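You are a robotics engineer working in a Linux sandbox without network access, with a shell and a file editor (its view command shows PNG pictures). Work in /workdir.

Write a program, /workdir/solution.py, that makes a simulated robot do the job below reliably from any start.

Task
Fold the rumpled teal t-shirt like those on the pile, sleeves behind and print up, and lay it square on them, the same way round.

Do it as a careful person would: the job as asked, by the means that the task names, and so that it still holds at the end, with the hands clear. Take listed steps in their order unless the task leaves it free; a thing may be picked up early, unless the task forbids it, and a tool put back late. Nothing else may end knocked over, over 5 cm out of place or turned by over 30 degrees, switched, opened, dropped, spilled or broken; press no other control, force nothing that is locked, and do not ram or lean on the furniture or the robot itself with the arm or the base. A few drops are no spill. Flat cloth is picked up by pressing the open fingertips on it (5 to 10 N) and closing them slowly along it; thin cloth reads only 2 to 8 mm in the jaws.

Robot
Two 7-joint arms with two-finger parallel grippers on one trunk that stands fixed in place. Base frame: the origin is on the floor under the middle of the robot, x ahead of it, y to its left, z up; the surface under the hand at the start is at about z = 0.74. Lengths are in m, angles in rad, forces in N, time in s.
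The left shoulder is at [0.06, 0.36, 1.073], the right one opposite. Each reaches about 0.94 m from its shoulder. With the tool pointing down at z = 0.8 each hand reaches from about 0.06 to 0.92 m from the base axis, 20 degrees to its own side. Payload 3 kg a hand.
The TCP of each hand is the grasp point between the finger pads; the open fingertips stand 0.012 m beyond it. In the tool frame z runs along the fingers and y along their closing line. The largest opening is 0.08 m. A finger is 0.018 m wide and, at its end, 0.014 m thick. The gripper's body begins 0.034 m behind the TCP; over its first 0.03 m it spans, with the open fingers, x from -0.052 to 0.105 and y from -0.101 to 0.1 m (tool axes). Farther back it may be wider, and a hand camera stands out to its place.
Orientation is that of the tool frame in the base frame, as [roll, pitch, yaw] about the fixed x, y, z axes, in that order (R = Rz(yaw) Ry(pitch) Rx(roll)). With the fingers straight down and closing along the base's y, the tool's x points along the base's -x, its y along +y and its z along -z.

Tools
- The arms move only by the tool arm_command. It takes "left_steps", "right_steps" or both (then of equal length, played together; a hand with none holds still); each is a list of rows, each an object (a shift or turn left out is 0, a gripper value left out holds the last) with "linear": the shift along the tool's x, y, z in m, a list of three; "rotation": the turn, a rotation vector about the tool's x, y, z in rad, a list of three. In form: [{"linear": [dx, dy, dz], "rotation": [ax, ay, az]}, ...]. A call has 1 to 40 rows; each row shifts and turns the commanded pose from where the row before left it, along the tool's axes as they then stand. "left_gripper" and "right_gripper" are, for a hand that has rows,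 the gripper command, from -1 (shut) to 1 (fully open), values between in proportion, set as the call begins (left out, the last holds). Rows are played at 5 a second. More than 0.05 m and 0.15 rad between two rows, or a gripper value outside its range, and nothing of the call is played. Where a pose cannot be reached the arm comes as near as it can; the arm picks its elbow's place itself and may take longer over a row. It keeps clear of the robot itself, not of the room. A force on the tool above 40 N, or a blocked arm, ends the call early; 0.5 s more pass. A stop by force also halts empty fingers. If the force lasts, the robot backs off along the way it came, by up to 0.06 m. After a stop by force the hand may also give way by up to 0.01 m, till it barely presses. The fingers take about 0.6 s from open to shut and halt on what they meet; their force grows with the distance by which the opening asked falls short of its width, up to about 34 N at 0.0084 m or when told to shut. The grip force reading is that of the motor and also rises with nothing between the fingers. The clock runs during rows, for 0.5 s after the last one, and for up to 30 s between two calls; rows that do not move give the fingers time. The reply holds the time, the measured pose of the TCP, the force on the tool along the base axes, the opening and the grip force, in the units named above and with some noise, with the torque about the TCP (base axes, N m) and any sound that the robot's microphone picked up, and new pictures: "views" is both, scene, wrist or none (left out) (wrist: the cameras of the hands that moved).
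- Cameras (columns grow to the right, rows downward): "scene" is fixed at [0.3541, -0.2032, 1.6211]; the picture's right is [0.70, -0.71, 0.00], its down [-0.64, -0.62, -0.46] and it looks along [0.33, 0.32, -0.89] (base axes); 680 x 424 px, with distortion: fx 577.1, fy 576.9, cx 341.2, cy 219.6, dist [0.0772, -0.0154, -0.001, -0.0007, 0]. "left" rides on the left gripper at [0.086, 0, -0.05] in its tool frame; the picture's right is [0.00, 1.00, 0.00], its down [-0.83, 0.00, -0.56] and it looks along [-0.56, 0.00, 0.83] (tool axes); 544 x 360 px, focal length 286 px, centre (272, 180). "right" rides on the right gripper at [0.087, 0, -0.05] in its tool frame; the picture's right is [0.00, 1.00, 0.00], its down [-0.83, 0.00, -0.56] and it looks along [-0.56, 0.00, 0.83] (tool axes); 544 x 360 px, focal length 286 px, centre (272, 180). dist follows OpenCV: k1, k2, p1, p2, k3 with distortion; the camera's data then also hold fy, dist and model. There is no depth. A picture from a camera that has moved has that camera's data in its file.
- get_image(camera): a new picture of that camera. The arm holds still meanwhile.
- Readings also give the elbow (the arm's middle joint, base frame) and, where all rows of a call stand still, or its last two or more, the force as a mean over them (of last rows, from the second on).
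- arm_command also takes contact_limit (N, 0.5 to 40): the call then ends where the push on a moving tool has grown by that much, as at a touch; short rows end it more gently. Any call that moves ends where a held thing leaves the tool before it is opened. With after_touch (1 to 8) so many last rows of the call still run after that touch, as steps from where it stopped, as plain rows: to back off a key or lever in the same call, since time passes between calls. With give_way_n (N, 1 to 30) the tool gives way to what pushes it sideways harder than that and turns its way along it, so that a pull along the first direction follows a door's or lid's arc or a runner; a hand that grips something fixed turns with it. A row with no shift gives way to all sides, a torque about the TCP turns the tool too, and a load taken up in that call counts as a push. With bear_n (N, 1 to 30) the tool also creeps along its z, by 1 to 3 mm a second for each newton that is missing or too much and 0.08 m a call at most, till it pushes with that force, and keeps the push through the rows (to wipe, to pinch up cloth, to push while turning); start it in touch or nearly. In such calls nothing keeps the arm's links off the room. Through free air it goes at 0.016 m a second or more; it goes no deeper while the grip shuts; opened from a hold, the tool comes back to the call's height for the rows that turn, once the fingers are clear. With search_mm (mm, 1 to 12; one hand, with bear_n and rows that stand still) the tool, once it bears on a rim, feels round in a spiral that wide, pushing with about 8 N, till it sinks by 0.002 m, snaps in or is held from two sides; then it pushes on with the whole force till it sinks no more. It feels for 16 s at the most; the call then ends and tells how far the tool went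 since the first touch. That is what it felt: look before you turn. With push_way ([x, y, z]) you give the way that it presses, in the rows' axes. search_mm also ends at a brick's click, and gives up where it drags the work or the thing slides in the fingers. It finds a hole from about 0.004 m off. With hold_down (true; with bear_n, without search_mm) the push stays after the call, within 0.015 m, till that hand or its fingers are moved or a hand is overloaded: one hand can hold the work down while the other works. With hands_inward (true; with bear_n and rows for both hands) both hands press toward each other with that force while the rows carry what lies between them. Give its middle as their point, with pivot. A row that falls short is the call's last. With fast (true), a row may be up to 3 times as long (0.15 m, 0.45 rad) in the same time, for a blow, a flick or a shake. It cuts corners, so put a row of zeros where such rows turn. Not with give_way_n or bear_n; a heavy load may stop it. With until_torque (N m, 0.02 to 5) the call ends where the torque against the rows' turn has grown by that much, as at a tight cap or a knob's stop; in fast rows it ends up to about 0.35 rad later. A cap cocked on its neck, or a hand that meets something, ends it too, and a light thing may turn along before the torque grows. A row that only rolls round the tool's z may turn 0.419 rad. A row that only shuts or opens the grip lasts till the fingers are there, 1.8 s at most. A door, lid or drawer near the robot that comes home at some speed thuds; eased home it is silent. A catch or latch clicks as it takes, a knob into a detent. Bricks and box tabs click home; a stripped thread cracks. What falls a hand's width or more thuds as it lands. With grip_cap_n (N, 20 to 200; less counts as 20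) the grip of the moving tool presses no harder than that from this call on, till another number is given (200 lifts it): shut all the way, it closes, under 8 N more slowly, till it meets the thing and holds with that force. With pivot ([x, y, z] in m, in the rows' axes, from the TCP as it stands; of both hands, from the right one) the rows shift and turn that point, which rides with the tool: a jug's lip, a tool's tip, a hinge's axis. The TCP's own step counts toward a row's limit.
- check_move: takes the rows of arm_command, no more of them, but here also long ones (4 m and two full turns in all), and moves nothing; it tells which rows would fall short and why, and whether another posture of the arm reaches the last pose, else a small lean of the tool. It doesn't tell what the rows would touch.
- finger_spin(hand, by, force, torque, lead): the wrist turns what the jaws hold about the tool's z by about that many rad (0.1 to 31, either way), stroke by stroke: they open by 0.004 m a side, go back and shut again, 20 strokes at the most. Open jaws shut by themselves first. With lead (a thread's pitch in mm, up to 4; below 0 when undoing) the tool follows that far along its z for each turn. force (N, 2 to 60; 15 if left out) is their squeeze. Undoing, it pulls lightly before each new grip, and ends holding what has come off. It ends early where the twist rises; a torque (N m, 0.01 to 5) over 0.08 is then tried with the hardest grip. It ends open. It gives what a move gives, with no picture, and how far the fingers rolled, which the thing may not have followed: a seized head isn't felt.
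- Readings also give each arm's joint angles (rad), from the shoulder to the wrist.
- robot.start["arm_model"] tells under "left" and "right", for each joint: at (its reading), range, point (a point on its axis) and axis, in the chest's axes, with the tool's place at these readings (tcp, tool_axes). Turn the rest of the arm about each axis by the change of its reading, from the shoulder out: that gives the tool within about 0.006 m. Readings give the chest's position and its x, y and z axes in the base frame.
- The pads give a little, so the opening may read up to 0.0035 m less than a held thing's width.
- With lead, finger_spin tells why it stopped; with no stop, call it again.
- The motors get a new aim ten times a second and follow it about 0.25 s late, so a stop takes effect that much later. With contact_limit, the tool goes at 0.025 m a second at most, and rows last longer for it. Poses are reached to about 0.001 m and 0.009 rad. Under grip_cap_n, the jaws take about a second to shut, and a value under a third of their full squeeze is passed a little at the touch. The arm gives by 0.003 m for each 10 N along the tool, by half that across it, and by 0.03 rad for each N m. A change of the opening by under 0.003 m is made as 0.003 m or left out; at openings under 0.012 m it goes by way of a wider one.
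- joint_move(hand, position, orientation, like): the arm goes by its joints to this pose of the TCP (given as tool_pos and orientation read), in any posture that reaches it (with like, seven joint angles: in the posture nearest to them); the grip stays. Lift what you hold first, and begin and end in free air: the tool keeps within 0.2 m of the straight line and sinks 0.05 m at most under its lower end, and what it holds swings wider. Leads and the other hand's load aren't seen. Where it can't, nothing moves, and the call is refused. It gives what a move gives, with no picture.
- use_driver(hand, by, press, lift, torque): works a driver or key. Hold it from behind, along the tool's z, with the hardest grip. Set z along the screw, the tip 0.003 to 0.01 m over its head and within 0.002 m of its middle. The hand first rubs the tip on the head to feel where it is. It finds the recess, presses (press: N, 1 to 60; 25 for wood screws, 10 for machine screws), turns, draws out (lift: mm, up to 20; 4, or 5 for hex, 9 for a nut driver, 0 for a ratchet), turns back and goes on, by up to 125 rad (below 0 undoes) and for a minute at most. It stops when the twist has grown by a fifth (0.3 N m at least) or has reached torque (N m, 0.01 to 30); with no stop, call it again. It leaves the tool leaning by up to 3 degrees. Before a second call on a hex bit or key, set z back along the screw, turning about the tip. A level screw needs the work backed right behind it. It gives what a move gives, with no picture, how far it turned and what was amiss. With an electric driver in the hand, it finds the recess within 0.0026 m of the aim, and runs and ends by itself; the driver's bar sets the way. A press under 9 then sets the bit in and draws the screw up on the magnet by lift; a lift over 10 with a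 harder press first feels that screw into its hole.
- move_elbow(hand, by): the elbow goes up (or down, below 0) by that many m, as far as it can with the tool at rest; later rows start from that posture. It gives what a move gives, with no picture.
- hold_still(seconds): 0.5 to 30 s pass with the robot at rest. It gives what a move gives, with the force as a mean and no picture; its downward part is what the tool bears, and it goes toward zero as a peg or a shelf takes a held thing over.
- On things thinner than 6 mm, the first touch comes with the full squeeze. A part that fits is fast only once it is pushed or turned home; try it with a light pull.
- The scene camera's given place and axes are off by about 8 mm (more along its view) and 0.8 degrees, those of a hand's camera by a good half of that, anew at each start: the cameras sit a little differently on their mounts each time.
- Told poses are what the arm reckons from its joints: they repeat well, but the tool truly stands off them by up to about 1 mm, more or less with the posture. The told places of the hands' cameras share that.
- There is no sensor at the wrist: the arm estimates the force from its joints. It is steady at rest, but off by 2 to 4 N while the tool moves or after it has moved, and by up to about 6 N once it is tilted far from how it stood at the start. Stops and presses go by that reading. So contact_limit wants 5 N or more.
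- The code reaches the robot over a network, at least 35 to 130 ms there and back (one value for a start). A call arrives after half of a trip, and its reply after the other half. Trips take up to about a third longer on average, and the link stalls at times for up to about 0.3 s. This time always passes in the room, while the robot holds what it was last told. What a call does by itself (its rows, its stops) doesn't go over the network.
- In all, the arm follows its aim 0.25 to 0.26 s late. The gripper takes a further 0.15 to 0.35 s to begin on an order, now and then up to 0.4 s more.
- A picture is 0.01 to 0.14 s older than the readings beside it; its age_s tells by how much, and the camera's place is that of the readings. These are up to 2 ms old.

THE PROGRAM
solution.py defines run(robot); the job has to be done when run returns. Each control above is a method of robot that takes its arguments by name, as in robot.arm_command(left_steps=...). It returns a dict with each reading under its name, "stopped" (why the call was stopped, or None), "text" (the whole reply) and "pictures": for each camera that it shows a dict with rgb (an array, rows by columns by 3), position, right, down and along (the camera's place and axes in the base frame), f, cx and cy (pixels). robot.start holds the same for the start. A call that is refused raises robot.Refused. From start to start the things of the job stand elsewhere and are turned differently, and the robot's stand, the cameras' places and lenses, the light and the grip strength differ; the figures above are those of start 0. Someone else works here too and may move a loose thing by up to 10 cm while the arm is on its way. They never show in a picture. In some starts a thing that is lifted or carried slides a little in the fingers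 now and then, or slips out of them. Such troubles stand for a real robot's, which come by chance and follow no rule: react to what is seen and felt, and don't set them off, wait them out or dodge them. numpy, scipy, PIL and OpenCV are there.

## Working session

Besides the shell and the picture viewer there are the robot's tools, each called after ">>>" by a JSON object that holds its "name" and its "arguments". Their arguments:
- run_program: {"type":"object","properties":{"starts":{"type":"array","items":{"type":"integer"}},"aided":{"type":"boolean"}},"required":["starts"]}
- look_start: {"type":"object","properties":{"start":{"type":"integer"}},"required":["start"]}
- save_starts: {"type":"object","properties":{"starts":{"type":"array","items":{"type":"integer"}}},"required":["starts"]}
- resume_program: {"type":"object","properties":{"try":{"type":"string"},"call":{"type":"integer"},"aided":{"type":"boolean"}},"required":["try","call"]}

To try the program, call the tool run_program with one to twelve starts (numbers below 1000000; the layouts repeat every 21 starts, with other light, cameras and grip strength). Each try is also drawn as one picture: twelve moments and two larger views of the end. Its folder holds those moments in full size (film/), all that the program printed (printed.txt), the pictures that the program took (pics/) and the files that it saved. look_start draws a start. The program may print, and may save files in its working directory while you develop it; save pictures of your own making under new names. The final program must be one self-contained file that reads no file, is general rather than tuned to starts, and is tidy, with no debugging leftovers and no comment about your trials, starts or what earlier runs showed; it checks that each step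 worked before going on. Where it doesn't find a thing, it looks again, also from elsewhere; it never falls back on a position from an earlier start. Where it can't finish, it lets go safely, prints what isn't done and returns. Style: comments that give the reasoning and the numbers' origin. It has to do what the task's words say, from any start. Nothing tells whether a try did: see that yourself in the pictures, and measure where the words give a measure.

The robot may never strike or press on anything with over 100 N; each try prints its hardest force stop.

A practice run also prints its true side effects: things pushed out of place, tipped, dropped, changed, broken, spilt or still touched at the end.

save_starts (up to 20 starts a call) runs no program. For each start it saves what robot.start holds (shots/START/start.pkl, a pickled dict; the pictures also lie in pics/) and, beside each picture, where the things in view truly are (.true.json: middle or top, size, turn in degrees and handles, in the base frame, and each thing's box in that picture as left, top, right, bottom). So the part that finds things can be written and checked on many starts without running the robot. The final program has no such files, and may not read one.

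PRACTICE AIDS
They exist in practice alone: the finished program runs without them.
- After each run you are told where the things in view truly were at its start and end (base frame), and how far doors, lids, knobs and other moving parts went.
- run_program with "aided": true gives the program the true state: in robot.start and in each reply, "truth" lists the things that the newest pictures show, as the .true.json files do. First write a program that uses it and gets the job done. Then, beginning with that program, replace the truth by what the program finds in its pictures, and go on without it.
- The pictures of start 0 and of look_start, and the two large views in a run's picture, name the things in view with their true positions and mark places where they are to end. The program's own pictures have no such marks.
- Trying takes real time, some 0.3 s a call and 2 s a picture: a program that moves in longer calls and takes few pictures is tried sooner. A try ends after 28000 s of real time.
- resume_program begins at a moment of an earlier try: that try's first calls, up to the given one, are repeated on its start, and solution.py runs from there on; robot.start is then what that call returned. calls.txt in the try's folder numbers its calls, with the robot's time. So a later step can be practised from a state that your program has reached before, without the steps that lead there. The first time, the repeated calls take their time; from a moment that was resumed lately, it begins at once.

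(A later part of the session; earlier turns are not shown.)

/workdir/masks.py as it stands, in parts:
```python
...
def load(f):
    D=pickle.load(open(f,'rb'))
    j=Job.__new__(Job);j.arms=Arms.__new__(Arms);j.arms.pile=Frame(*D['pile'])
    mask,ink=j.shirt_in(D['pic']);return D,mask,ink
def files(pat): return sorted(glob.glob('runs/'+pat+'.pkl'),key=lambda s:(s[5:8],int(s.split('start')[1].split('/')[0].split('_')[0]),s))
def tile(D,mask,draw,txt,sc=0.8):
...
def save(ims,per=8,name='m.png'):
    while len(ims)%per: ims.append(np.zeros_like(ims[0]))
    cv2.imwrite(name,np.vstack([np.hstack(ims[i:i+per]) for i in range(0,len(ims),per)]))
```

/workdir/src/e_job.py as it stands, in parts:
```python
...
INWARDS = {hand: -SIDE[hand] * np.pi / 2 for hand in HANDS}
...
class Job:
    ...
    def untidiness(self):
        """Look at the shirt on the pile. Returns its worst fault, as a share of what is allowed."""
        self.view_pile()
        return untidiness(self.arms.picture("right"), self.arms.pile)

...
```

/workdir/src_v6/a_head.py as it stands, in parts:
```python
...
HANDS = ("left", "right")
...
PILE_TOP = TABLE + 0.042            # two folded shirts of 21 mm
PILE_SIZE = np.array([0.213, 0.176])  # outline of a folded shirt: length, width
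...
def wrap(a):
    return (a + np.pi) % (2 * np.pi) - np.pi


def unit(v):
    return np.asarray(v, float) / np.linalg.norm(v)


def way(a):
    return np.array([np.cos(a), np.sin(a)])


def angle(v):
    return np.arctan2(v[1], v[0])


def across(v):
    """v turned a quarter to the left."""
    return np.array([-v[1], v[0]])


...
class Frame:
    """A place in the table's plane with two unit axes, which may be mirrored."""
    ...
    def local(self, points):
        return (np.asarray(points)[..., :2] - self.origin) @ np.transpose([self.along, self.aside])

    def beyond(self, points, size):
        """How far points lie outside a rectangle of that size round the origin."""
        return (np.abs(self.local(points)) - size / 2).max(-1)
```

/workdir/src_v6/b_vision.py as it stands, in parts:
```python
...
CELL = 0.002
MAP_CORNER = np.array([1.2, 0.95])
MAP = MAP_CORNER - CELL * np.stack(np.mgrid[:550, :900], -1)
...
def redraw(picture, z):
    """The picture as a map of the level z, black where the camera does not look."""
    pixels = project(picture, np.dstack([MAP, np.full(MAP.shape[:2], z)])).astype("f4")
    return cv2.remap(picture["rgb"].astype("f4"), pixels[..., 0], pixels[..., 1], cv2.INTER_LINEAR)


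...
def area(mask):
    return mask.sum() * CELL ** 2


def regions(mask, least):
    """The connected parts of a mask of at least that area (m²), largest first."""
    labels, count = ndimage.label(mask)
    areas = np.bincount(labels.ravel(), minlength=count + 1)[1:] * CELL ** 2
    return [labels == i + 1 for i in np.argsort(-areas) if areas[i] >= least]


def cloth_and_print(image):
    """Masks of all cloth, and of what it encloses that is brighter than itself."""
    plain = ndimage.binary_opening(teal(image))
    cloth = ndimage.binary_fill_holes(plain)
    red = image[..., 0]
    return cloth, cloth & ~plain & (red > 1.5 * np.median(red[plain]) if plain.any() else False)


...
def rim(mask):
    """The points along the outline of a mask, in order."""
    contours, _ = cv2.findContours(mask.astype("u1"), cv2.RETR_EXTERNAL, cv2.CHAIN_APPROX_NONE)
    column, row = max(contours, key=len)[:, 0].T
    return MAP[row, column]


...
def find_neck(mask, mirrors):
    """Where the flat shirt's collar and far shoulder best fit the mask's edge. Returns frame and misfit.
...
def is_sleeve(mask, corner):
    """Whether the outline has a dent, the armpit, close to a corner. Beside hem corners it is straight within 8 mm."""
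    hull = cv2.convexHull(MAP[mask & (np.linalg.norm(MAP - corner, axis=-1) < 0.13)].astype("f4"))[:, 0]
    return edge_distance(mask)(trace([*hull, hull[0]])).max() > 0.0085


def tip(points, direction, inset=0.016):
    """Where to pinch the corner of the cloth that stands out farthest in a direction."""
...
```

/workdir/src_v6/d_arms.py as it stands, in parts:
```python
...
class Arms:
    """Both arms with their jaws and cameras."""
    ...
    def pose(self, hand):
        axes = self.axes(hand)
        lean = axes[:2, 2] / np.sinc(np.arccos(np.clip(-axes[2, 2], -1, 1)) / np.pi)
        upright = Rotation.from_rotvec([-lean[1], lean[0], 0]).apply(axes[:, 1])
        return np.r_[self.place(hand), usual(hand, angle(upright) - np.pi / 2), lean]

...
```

View /workdir/m.png

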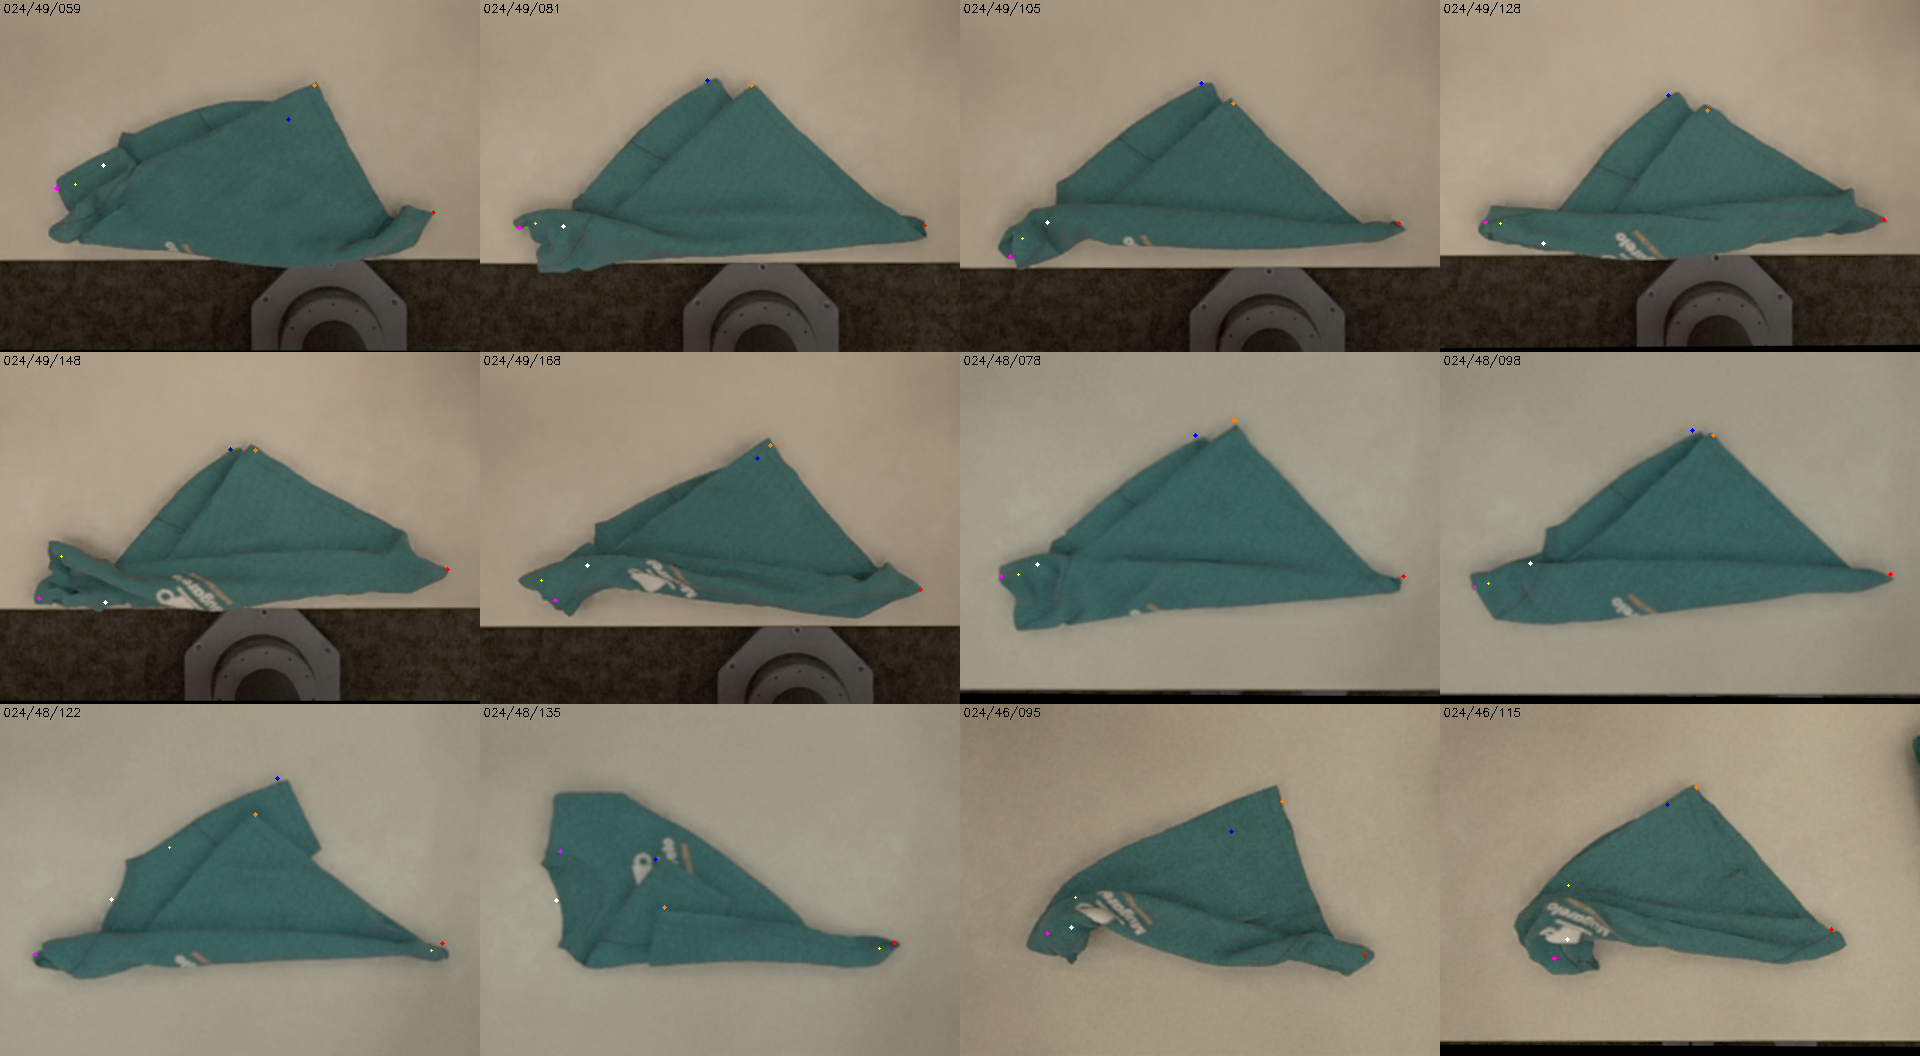

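```bash
cd /workdir; ls runs | cut -c1-3 | uniq -c | tr '\n' ' '; cat > tr.py <<'E'
from masks import *
import re,collections
cache=pickle.load(open('tr.pkl','rb')) if os.path.exists('tr.pkl') else {}
def info(f):
    if f not in cache:
        try: D,mask,ink=load(f)
        except Exception: cache[f]=None;return None
        t=[t for t in D['truth'] or [] if t['name']=='teal t-shirt']
        if not t: cache[f]=None;return None
        C=np.array(t[0]['own_corners']+[t[0]['neck']])[:,:2];n,m=find_neck(mask,(1,-1))
        cache[f]=dict(C=C,marks=[np.array(q[:2]) for q in D['marks']],mirror=n.mirror,fit=m,bench=D['centre']-[0.16,0],area=area(mask))
    return cache[f]
def near(C,p,r=0.04): return ''.join('HhSsN'[i] for i in np.argsort(np.linalg.norm(C-p,axis=1)) if np.linalg.norm(C[i]-p)<r) or '-'
def desc(I):
    C,b=I['C'],I['bench']
    return '%s/%s'%(near(C,b+[0,0.245],0.05),near(C,b+[0,-0.245],0.05)),('GOOD' if I['mirror']<0 else 'MIRR') if I['fit']<0.0045 else 'bad'
rows=[]
if __name__=='__main__':
  for no in sys.argv[1:]:
    for d in sorted(glob.glob('runs/%s_*'%no)):
        fs=sorted(glob.glob(d+'/*_l.pkl')+glob.glob(d+'/*lowest_r.pkl'))
        for i,f in enumerate(fs):
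            if not f.endswith('shaken_l.pkl'): continue
            j=i-1;hands=[]
            while j>=0 and 'lowest' in fs[j]: hands.append(fs[j][-5]);j-=1
            a,b=info(fs[j]),info(f)
            if not a or not b or not hands: continue
            st=fs[j].split('_')[-2]
            pick=near(a['C'],a['marks'][0]) if a['marks'] else '?'
            holder='R' if hands[0]=='l' else 'L'
            rows.append((st,holder,pick,desc(a) if st=='shaken' else '',desc(b),fs[j][5:-6],f.split('/')[-1][:3]))
  pickle.dump(cache,open('tr.pkl','wb'));pickle.dump(rows,open('rows.pkl','wb'))
  for r in sorted(rows,key=lambda r:(r[0]!='heap',r[1],r[2].upper(),str(r[3]))): print(*r)
E
python tr.py 019 020 021 022 024 | sed "s/[(),']//g;s/_start/\//" | cut -c1-80
```

```text
      1 002       1 003       1 004       3 005      12 006       6 007       1 008       6 009      12 010      12 011      12 012       1 013       1 014       6 015       1 016      12 017      12 018      12 019       7 020      12 021      12 022      12 024 heap R -  H/S bad 021/22/186_heap 218
heap R -  H/- bad 021/29/166_heap 200
heap R -  -/- bad 022/25/077_heap 107
heap R -  -/S MIRR 024/41/058_heap 089
heap R -  h/s MIRR 024/55/185_heap 215
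heap R H  h/- bad 021/23/091_heap 121
heap R h  H/S MIRR 022/34/029_heap 061
heap R h  H/- MIRR 024/55/029_heap 060
heap R hH  -/s MIRR 021/37/056_heap 086
heap R Hh  s/S bad 024/57/054_heap 081
heap R HN  -/h bad 022/28/160_heap 190
heap R N  -/H bad 021/21/031_heap 063
heap R N  -/- bad 021/23/031_heap 061
heap R N  N/H bad 021/24/031_heap 063
heap R N  N/- bad 021/25/044_heap 074
heap R N  -/- bad 021/26/072_heap 113
heap R N  S/H GOOD 021/27/029_heap 059
heap R N  -/H bad 021/28/032_heap 066
heap R N  S/H GOOD 021/29/043_heap 072
heap R N  N/- bad 021/34/029_heap 061
heap R N  -/hH bad 022/21/031_heap 061
heap R N  N/- bad 022/24/031_heap 063
heap R N  -/- bad 022/25/044_heap 074
heap R N  S/H GOOD 022/26/032_heap 062
heap R N  -/H GOOD 022/28/032_heap 064
heap R N  -/H bad 022/32/032_heap 064
heap R N  N/H bad 022/33/032_heap 062
heap R N  -/h GOOD 024/31/030_heap 059
heap R N  S/H GOOD 024/38/040_heap 067
heap R N  N/- bad 024/40/033_heap 062
heap R N  -/- bad 024/46/045_heap 074
heap R N  -/H bad 024/48/029_heap 056
heap R N  -/- bad 024/49/032_heap 059
heap R N  -/Hh bad 024/50/043_heap 074
heap R Ns  N/h bad 021/37/153_heap 183
heap R s  H/S MIRR 021/22/031_heap 062
heap R S  S/H bad 021/24/113_heap 145
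heap R s  s/S bad 021/30/032_heap 064
heap R s  -/- bad 021/30/118_heap 147
heap R s  -/- bad 022/20/030_heap 062
heap R s  s/h GOOD 022/30/032_heap 064
heap R s  H/- MIRR 022/36/056_heap 088
heap R s  -/S bad 022/37/030_heap 060
heap R s  H/S MIRR 024/39/032_heap 061
heap R Sh  S/- bad 024/35/041_heap 075
turned L -  -/H bad 021/21/123_turned 142
tucked L -  -/h bad 021/24/258_tucked 277
turned L -  -/H bad 021/34/128_turned 147
shaken L - -/- MIRR -/h bad 022/36/134_shaken 159
shaken L - -/- bad -/h bad 022/20/062_shaken 083
shaken L - -/- bad -/- bad 024/46/115_shaken 133
shaken L - -/hH bad N/H bad 022/21/061_shaken 082
shaken L - -/s MIRR -/H bad 021/37/086_shaken 107
shaken L - H/S MIRR -/- bad 021/22/062_shaken 093
shaken L - H/S MIRR -/- bad 021/25/207_shaken 230
shaken L - H/S MIRR -/- bad 021/26/136_shaken 155
shaken L - H/S MIRR -/- bad 021/29/224_shaken 245
shaken L - S/H bad S/H bad 024/49/148_shaken 168
shaken L - s/- bad -/- MIRR 022/36/111_shaken 134
turned L H  -/S MIRR 024/48/135_turned 153
shaken L H -/- bad H/S MIRR 022/28/214_shaken 235
shaken L H -/- bad H/S MIRR 024/41/111_shaken 134
shaken L H -/- bad H/S MIRR 024/41/154_shaken 177
shaken L h -/S bad h/- bad 022/34/125_shaken 144
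shaken L hs -/S MIRR -/- bad 024/48/153_shaken 172
shaken L N SN/- bad -/- bad 024/46/095_shaken 115
shaken L NS -/- bad SN/- bad 024/46/074_shaken 095
turned L s  s/h GOOD 022/36/193_turned 215
turned L S  S/H GOOD 024/31/118_turned 139
turned L S  S/H GOOD 024/35/110_turned 130
turned L S  S/H GOOD 024/40/155_turned 173
shaken L S -/- bad -/- bad 024/48/172_shaken 193
shaken L S -/- bad S/H bad 024/49/059_shaken 081
shaken L S -/H bad S/H bad 022/32/064_shaken 085
shaken L S -/Hh bad S/H GOOD 024/50/074_shaken 096
shaken L s -/S MIRR -/- bad 024/41/089_shaken 111
shaken L s -/h bad s/S bad 022/20/083_shaken 104
shaken L s -/h bad -/- bad 022/28/190_shaken 214
shaken L s -/h bad -/S bad 022/34/104_shaken 125
shaken L s -/h bad s/h GOOD 022/36/159_shaken 178
shaken L s -/h bad s/h GOOD 024/39/103_shaken 125
shaken L s H/- MIRR s/- bad 022/36/088_shaken 111
shaken L s H/- MIRR -/h GOOD 024/55/060_shaken 082
shaken L s H/S MIRR s/- bad 022/34/061_shaken 080
shaken L s H/S MIRR s/- bad 024/39/061_shaken 081
shaken L s H/S MIRR -/- bad 024/41/134_shaken 154
shaken L s H/S MIRR s/S bad 024/41/177_shaken 197
shaken L S N/- bad S/H GOOD 022/24/063_shaken 084
shaken L S N/- bad S/H bad 024/40/062_shaken 082
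shaken L S N/H bad -/s bad 022/21/082_shaken 102
shaken L S N/H bad S/H GOOD 022/33/062_shaken 083
shaken L S S/H bad S/sH bad 022/25/148_shaken 168
shaken L S S/H bad S/H GOOD 022/32/085_shaken 108
shaken L S S/H bad S/Hs bad 024/40/082_shaken 102
shaken L S S/H bad S/H bad 024/49/128_shaken 148
shaken L S S/H bad -/H bad 024/49/168_shaken 191
shaken L S S/Hs bad S/- bad 024/40/102_shaken 121
shaken L S S/sH bad S/H bad 022/25/168_shaken 192
shaken L S SN/H bad S/H GOOD 024/48/098_shaken 122
shaken L s h/- bad s/- bad 022/34/144_shaken 168
shaken L SN -/- bad S/- bad 022/25/107_shaken 128
shaken L SN -/H bad NS/H bad 024/48/056_shaken 078
shaken L SN NS/H bad SN/H bad 024/48/078_shaken 098
shaken L SN NS/H bad S/H bad 024/49/105_shaken 128
shaken L SN S/- bad S/H bad 022/25/128_shaken 148
shaken L SN S/H bad NS/H bad 024/49/081_shaken 105
turned R -  N/- bad 021/28/144_turned 163
turned R -  N/- MIRR 021/30/241_turned 262
shaken R - -/- bad -/- bad 021/21/164_shaken 185
shaken R - -/- bad -/- bad 021/25/119_shaken 143
shaken R - -/- bad -/- bad 021/25/143_shaken 164
shaken R - -/- bad -/- bad 021/25/164_shaken 186
shaken R - -/- bad -/- bad 021/26/222_shaken 253
shaken R - -/- bad -/- bad 021/26/253_shaken 272
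shaken R - -/- bad -/- GOOD 021/29/245_shaken 266
shaken R - -/- bad -/- bad 021/34/177_shaken 197
shaken R - -/- bad -/- bad 021/34/197_shaken 220
shaken R - -/H bad -/- bad 021/21/142_shaken 164
shaken R - N/- bad s/- bad 021/28/163_shaken 183
shaken R - S/H bad -/- bad 021/24/145_shaken 178
tucked R H  -/- bad 021/26/191_tucked 212
shaken R H -/- bad S/H GOOD 021/24/178_shaken 197
shaken R h -/H bad -/- bad 021/34/147_shaken 177
shaken R h -/S bad s/h GOOD 021/21/209_shaken 228
shaken R h -/S bad s/h GOOD 021/28/205_shaken 227
shaken R h -/S bad s/h GOOD 022/37/060_shaken 079
shaken R H -/h bad -/- bad 021/25/098_shaken 119
shaken R H -/s bad S/H GOOD 022/21/102_shaken 125
shaken R h H/S bad -/- bad 021/22/218_shaken 239
shaken R h N/- bad -/h bad 021/25/074_shaken 098
shaken R H S/- bad S/H GOOD 024/35/075_shaken 096
shaken R H S/- bad S/H GOOD 024/40/121_shaken 141
shaken R H S/s bad S/H GOOD 021/37/206_shaken 229
shaken R h s/- bad s/h GOOD 021/30/157_shaken 182
shaken R h s/- bad -/h bad 022/34/080_shaken 104
shaken R h s/- bad -/h bad 024/39/081_shaken 103
shaken R H s/S bad -/H bad 021/30/064_shaken 085
shaken R h s/S bad s/h GOOD 022/20/104_shaken 127
shaken R h s/S bad s/h GOOD 024/57/081_shaken 104
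shaken R S -/- bad -/S bad 021/21/185_shaken 209
shaken R S -/- bad H/S MIRR 021/25/186_shaken 207
shaken R S -/- bad H/S MIRR 021/26/113_shaken 136
shaken R s -/- bad -/- bad 021/34/220_shaken 242
shaken R S H/- bad H/S MIRR 021/29/200_shaken 224
shaken R s N/h bad S/s bad 021/37/183_shaken 206
shaken R S s/- bad -/S bad 021/28/183_shaken 205
shaken R SH h/- bad -/H GOOD 021/23/121_shaken 142
```

```bash
cd /workdir; cat > ap.py <<'E'
from tr import *
ims=[]
for no in sys.argv[1:]:
  for f in files(no+'_*/*shaken_l'):
    I=info(f)
    if not I or desc(I)[1]=='GOOD': continue
    D,mask,ink=load(f);P=MAP[mask]
    draw=[([q],c,2) for q,c in zip(I['C'],[(0,0,255),(0,128,255),(255,0,255),(255,0,0),(255,255,255)])]
    far=P[P[:,0]>P[:,0].max()-0.06];ap=tip(far,way(-0.6),0)
    ims.append(tile(D,mask,draw+[([ap],(0,255,0),2),(D['marks'],(0,255,255),1)],[f[5:8]+'/'+f.split('start')[1][:6]+' '+desc(I)[1],'S' if is_sleeve(mask,ap) else 'H'],0.65))
save(ims,10)
E
python ap.py 022 024
```

```text
(no output)
```

View /workdir/m.png

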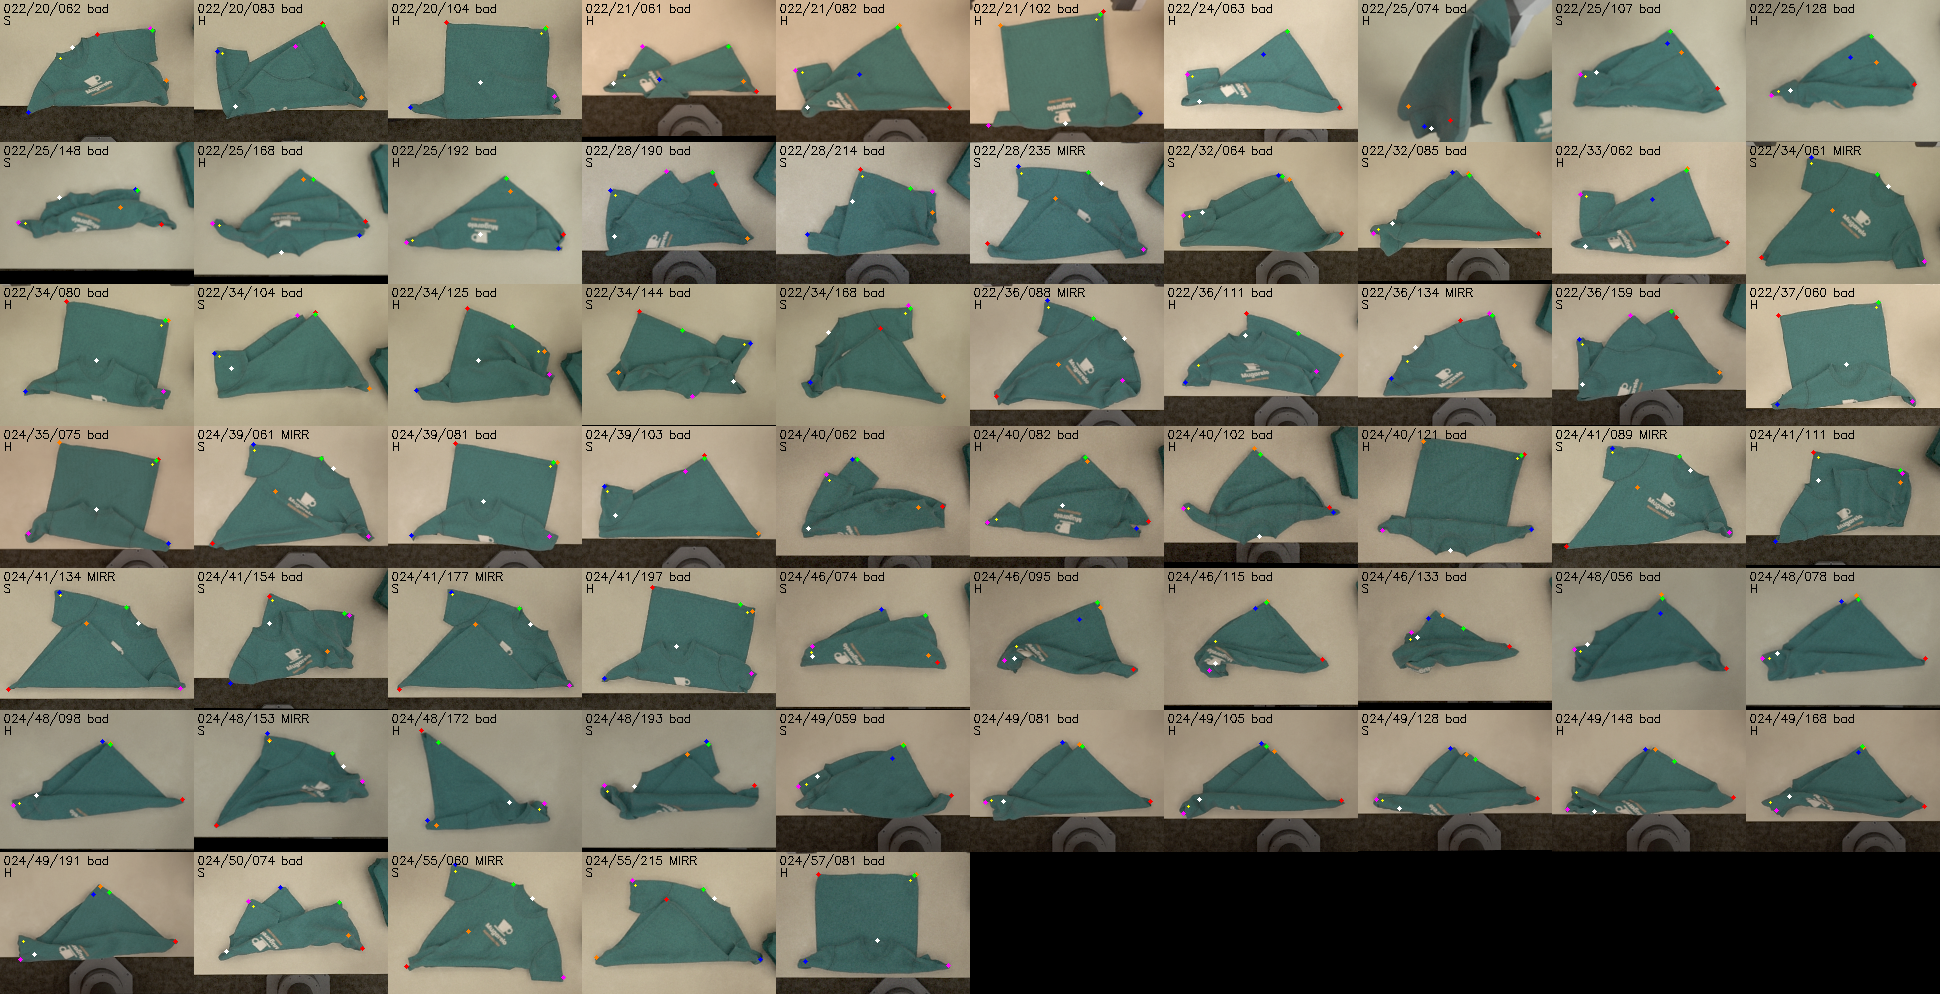

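```bash
cd /workdir; cat > t22.py <<'E'
from masks import *
np.set_printoptions(precision=2,suppress=True,linewidth=200)
for k in sys.argv[1:]:
    r,s=k.split('/');d='runs/%s_start%s'%(r,s);F=open(d+'/arms.pkl','rb');rec=[]
    while 1:
        try: rec.append(pickle.load(F))
        except EOFError: break
    A=Arms.__new__(Arms);print('==',k);c=0
    for n,who,L in rec:
        if who[0]=='stack' and who[1] in('carry','brush_off'):
            A.reading=L;P={h:A.pose(h) for h in HANDS};al=-across(unit(P['left'][:2]-P['right'][:2]))
            print(n,who[1][:5],'%.2f'%angle(al),*['%s z%.3f hd %.2f lean fwd %.2f left %.2f |'%(h[0],P[h][2],wrap(P[h][3]-angle(al)-INWARDS[h]),P[h][4:]@al,P[h][4:]@across(al)) for h in HANDS]);c+=1
            if c==4: break
E
python t22.py 024/35 024/57 024/55 024/31 024/39 024/40 024/50 024/38 022/26 022/32 022/37 022/21; ls runs/024_start35/film
```

```text
== 024/35
201 carry -1.62 l z1.019 hd 0.02 lean fwd 0.01 left -0.30 | r z1.018 hd 0.02 lean fwd -0.02 left 0.44 |
202 carry -0.35 l z1.015 hd 0.01 lean fwd 0.69 left -0.58 | r z1.016 hd 0.01 lean fwd 0.00 left 0.01 |
203 carry -0.33 l z0.812 hd -0.02 lean fwd 0.45 left -0.40 | r z0.812 hd -0.01 lean fwd 0.01 left -0.01 |
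205 brush -0.33 l z0.881 hd -0.00 lean fwd 0.26 left -0.39 | r z0.881 hd -0.00 lean fwd -0.20 left -0.00 |
== 024/57
188 carry -1.55 l z1.017 hd -0.01 lean fwd 0.00 left -0.16 | r z1.017 hd -0.01 lean fwd 0.01 left 0.60 |
189 carry -0.33 l z1.017 hd 0.01 lean fwd 1.03 left -0.20 | r z1.020 hd 0.01 lean fwd 0.00 left 0.00 |
190 carry -0.33 l z0.813 hd 0.02 lean fwd 0.35 left -0.29 | r z0.813 hd 0.01 lean fwd 0.00 left 0.00 |
192 brush -0.31 l z0.881 hd -0.00 lean fwd 0.13 left -0.29 | r z0.881 hd -0.00 lean fwd -0.20 left -0.00 |
== 024/55
162 carry -1.54 l z1.021 hd 0.00 lean fwd -0.01 left -0.31 | r z1.021 hd -0.00 lean fwd 0.02 left 0.45 |
163 carry 0.51 l z1.018 hd -0.01 lean fwd -0.15 left -0.00 | r z1.018 hd -0.00 lean fwd 0.26 left 0.16 |
164 carry 0.50 l z0.813 hd 0.01 lean fwd -0.25 left -0.16 | r z0.812 hd 0.01 lean fwd 0.01 left -0.00 |
166 brush 0.50 l z0.878 hd 0.00 lean fwd -0.45 left -0.15 | r z0.882 hd 0.01 lean fwd -0.20 left -0.00 |
== 024/31
212 carry -1.63 l z1.016 hd -0.01 lean fwd 0.03 left -0.30 | r z1.017 hd -0.01 lean fwd -0.02 left 0.45 |
213 carry 0.07 l z1.015 hd -0.00 lean fwd 0.31 left -0.67 | r z1.014 hd -0.00 lean fwd -0.00 left 0.01 |
214 carry 0.07 l z0.813 hd 0.01 lean fwd 0.21 left -0.41 | r z0.812 hd 0.01 lean fwd 0.02 left 0.15 |
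216 brush 0.07 l z0.882 hd 0.02 lean fwd 0.01 left -0.41 | r z0.882 hd 0.01 lean fwd -0.19 left 0.14 |
== 024/39
206 carry -1.61 l z1.015 hd 0.00 lean fwd 0.01 left -0.15 | r z1.015 hd 0.00 lean fwd -0.02 left 0.60 |
207 carry 0.14 l z1.015 hd 0.01 lean fwd 0.27 left -0.69 | r z1.015 hd 0.00 lean fwd 0.00 left 0.00 |
208 carry 0.14 l z0.813 hd 0.01 lean fwd 0.28 left -0.70 | r z0.813 hd 0.00 lean fwd 0.00 left -0.00 |
210 brush 0.14 l z0.882 hd 0.01 lean fwd 0.08 left -0.70 | r z0.883 hd 0.01 lean fwd -0.20 left 0.00 |
== 024/40
237 carry -1.62 l z1.017 hd 0.01 lean fwd 0.02 left -0.30 | r z1.018 hd 0.02 lean fwd -0.23 left 0.38 |
238 carry 0.20 l z1.017 hd 0.01 lean fwd -0.06 left -0.29 | r z1.016 hd 0.01 lean fwd 0.03 left 0.15 |
239 carry 0.21 l z0.813 hd -0.00 lean fwd -0.06 left -0.29 | r z0.813 hd -0.00 lean fwd 0.07 left 0.29 |
241 brush 0.22 l z0.882 hd -0.01 lean fwd -0.27 left -0.29 | r z0.882 hd -0.00 lean fwd -0.13 left 0.30 |
== 024/50
189 carry -1.64 l z1.014 hd 0.01 lean fwd 0.01 left -0.16 | r z1.014 hd 0.02 lean fwd -0.04 left 0.59 |
190 carry 0.34 l z1.016 hd 0.02 lean fwd 0.06 left -0.29 | r z1.016 hd 0.02 lean fwd 0.11 left 0.28 |
191 carry 0.36 l z0.813 hd -0.00 lean fwd 0.05 left -0.30 | r z0.813 hd -0.00 lean fwd 0.11 left 0.28 |
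193 brush 0.36 l z0.883 hd -0.00 lean fwd -0.16 left -0.30 | r z0.882 hd -0.01 lean fwd -0.10 left 0.28 |
== 024/38
133 carry -1.51 l z1.015 hd 0.00 lean fwd 0.13 left -0.27 | r z1.015 hd -0.00 lean fwd -0.13 left 0.27 |
134 carry 0.33 l z1.017 hd -0.03 lean fwd 0.14 left -0.74 | r z1.013 hd -0.03 lean fwd -0.00 left 0.01 |
135 carry 0.31 l z0.813 hd -0.00 lean fwd 0.12 left -0.59 | r z0.811 hd -0.00 lean fwd 0.00 left -0.00 |
137 brush 0.31 l z0.883 hd 0.00 lean fwd -0.07 left -0.59 | r z0.881 hd 0.01 lean fwd -0.20 left 0.00 |
== 022/26
137 carry -1.59 l z1.025 hd 0.00 lean fwd 0.24 left -0.39 | r z1.023 hd 0.01 lean fwd -0.01 left 0.44 |
139 carry -0.06 l z1.019 hd -0.01 lean fwd 0.81 left -0.40 | r z1.022 hd -0.01 lean fwd -0.00 left 0.00 |
141 carry -0.06 l z0.813 hd -0.01 lean fwd 0.33 left -0.49 | r z0.812 hd -0.01 lean fwd 0.01 left -0.00 |
143 brush -0.06 l z0.882 hd -0.00 lean fwd 0.13 left -0.49 | r z0.881 hd -0.01 lean fwd -0.20 left 0.00 |
== 022/32
178 carry -1.51 l z1.024 hd 0.01 lean fwd 0.14 left -0.27 | r z1.024 hd 0.01 lean fwd -0.19 left 0.40 |
180 carry -0.39 l z1.024 hd -0.01 lean fwd 1.03 left -0.14 | r z1.020 hd -0.00 lean fwd -0.01 left 0.00 |
182 carry -0.39 l z0.813 hd -0.00 lean fwd 0.37 left -0.28 | r z0.813 hd -0.01 lean fwd 0.01 left -0.00 |
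184 brush -0.39 l z0.882 hd -0.01 lean fwd 0.16 left -0.27 | r z0.882 hd -0.00 lean fwd -0.20 left 0.00 |
== 022/37
167 carry -1.56 l z1.024 hd 0.03 lean fwd -0.00 left -0.15 | r z1.024 hd 0.02 lean fwd -0.29 left 0.52 |
169 carry 0.03 l z1.024 hd -0.00 lean fwd 0.76 left -0.48 | r z1.021 hd -0.00 lean fwd 0.16 left 0.26 |
171 carry 0.04 l z0.812 hd -0.01 lean fwd 0.21 left -0.39 | r z0.813 hd -0.01 lean fwd 0.00 left 0.00 |
173 brush 0.04 l z0.882 hd -0.00 lean fwd 0.01 left -0.40 | r z0.883 hd -0.00 lean fwd -0.20 left -0.00 |
== 022/21
196 carry -1.48 l z1.025 hd 0.02 lean fwd 0.06 left -0.14 | r z1.024 hd 0.03 lean fwd 0.06 left 0.59 |
198 carry -0.07 l z1.019 hd 0.01 lean fwd 0.81 left -0.39 | r z1.021 hd 0.01 lean fwd 0.01 left 0.01 |
200 carry -0.07 l z0.813 hd 0.02 lean fwd 0.34 left -0.50 | r z0.813 hd 0.01 lean fwd 0.00 left -0.00 |
202 brush -0.07 l z0.882 hd 0.01 lean fwd 0.14 left -0.50 | r z0.883 hd 0.01 lean fwd -0.20 left -0.01 |
00_0s.png
01_29s.png
02_52s.png
03_83s.png
04_121s.png
05_153s.png
06_187s.png
07_234s.png
08_295s.png
09_374s.png
10_443s.png
11_506s.png
```

```bash
cd /workdir; python seq.py 024 0.8 '*shaken_l,*turned_l,*tucked_l,*heap_l,*lowest_r' 31 35 50 57 55
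```

```text
(no output)
```

View /workdir/m.png

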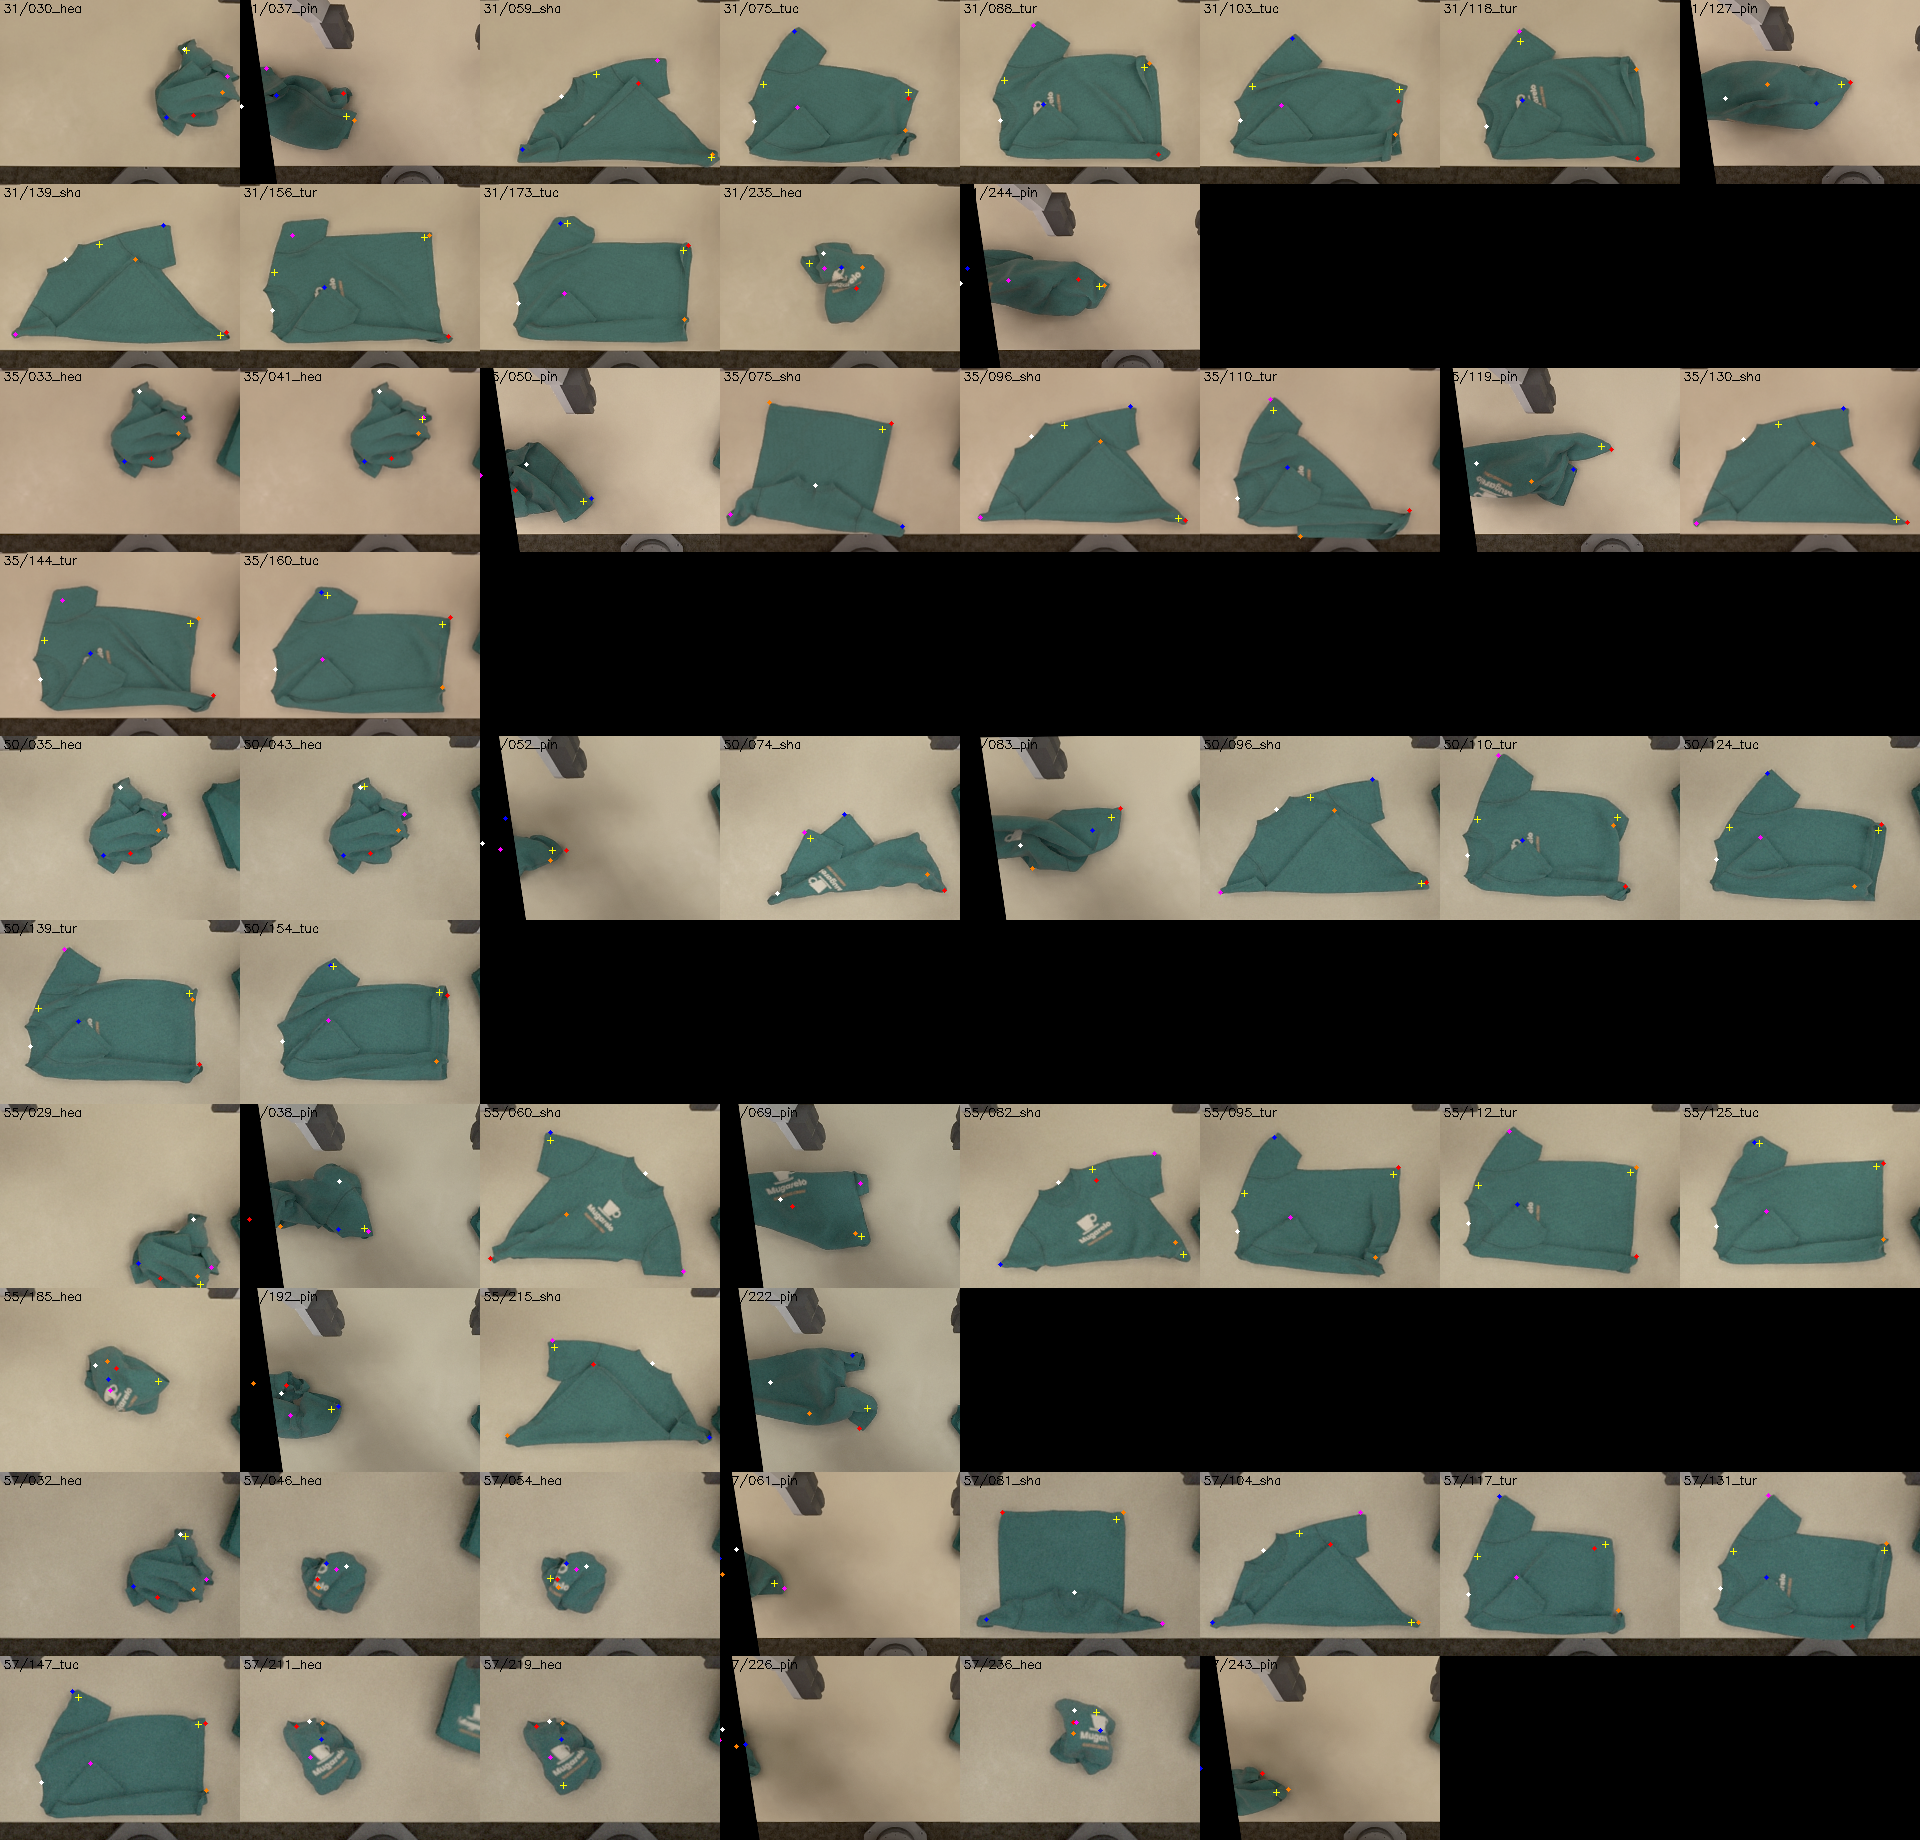

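```bash
cd /workdir; cat > cr.py <<'E'
from masks import *
ims=[]
def crease(image,top,ink,pile):
    g=np.log(image[...,1]+10)
    a,b=cv2.GaussianBlur(g,(0,0),0.8),cv2.GaussianBlur(g,(0,0),2.5)
    r=image[...,0];ink=top&(r>1.25*np.median(r[top]))
    body=ndimage.binary_erosion(top,iterations=4)&~ndimage.binary_dilation(ink,iterations=4)&(pile.local(MAP)[...,0]<0.035)
    return (b-a)*body
for f in files('021_*/*lies_neatly_r')+files('022_*/*lies_neatly_r')+files('024_*/*from_stacked_r'):
    D=pickle.load(open(f,'rb'));pile=Frame(*D['pile']);image=redraw(D['pic'],PILE_TOP+0.012)
    cloth,ink=cloth_and_print(image)
    top = next((part for part in regions(cloth, 0.004) if pile.beyond(MAP[part], PILE_SIZE).min() < -0.05), None)
    if top is None: continue
    d=crease(image,top,ink,pile)
    outline = pile.local(rim(top));middle=(outline.min(0) + outline.max(0)) / 2;along, aside = (outline - middle).T
    first = aside[along.argmax()];second = aside[np.where(np.abs(np.abs(aside - first) - 0.1) < 0.02, along, -1).argmax()]
    pr=pile.local(MAP[ink&top].mean(0))-middle
    c=np.round((MAP_CORNER-pile.origin)/CELL).astype(int);sl=np.s_[c[0]-75:c[0]+75,c[1]-70:c[1]+70]
    im=np.hstack([(255*(image[sl][...,::-1]/255)**0.65).astype('u1'),cv2.cvtColor(np.clip(d[sl]*3000,0,255).astype('u1'),cv2.COLOR_GRAY2BGR)]);im=cv2.resize(im,None,fx=1.4,fy=1.4)
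    for i,t in enumerate([f[5:8]+'/'+f.split('start')[1][:6],'u%.2f sk%.0f cr %d %d'%(untidiness(D['pic'],pile),np.degrees(np.arctan2((first+second)/2-pr[1],0.135)),(d>0.03).sum(),(d>0.05).sum())]): cv2.putText(im,t,(200,12+12*i),0,0.4,(0,255,255),1)
    ims.append(im)
save(ims,5)
E
python cr.py
```

```text
(no output)
```

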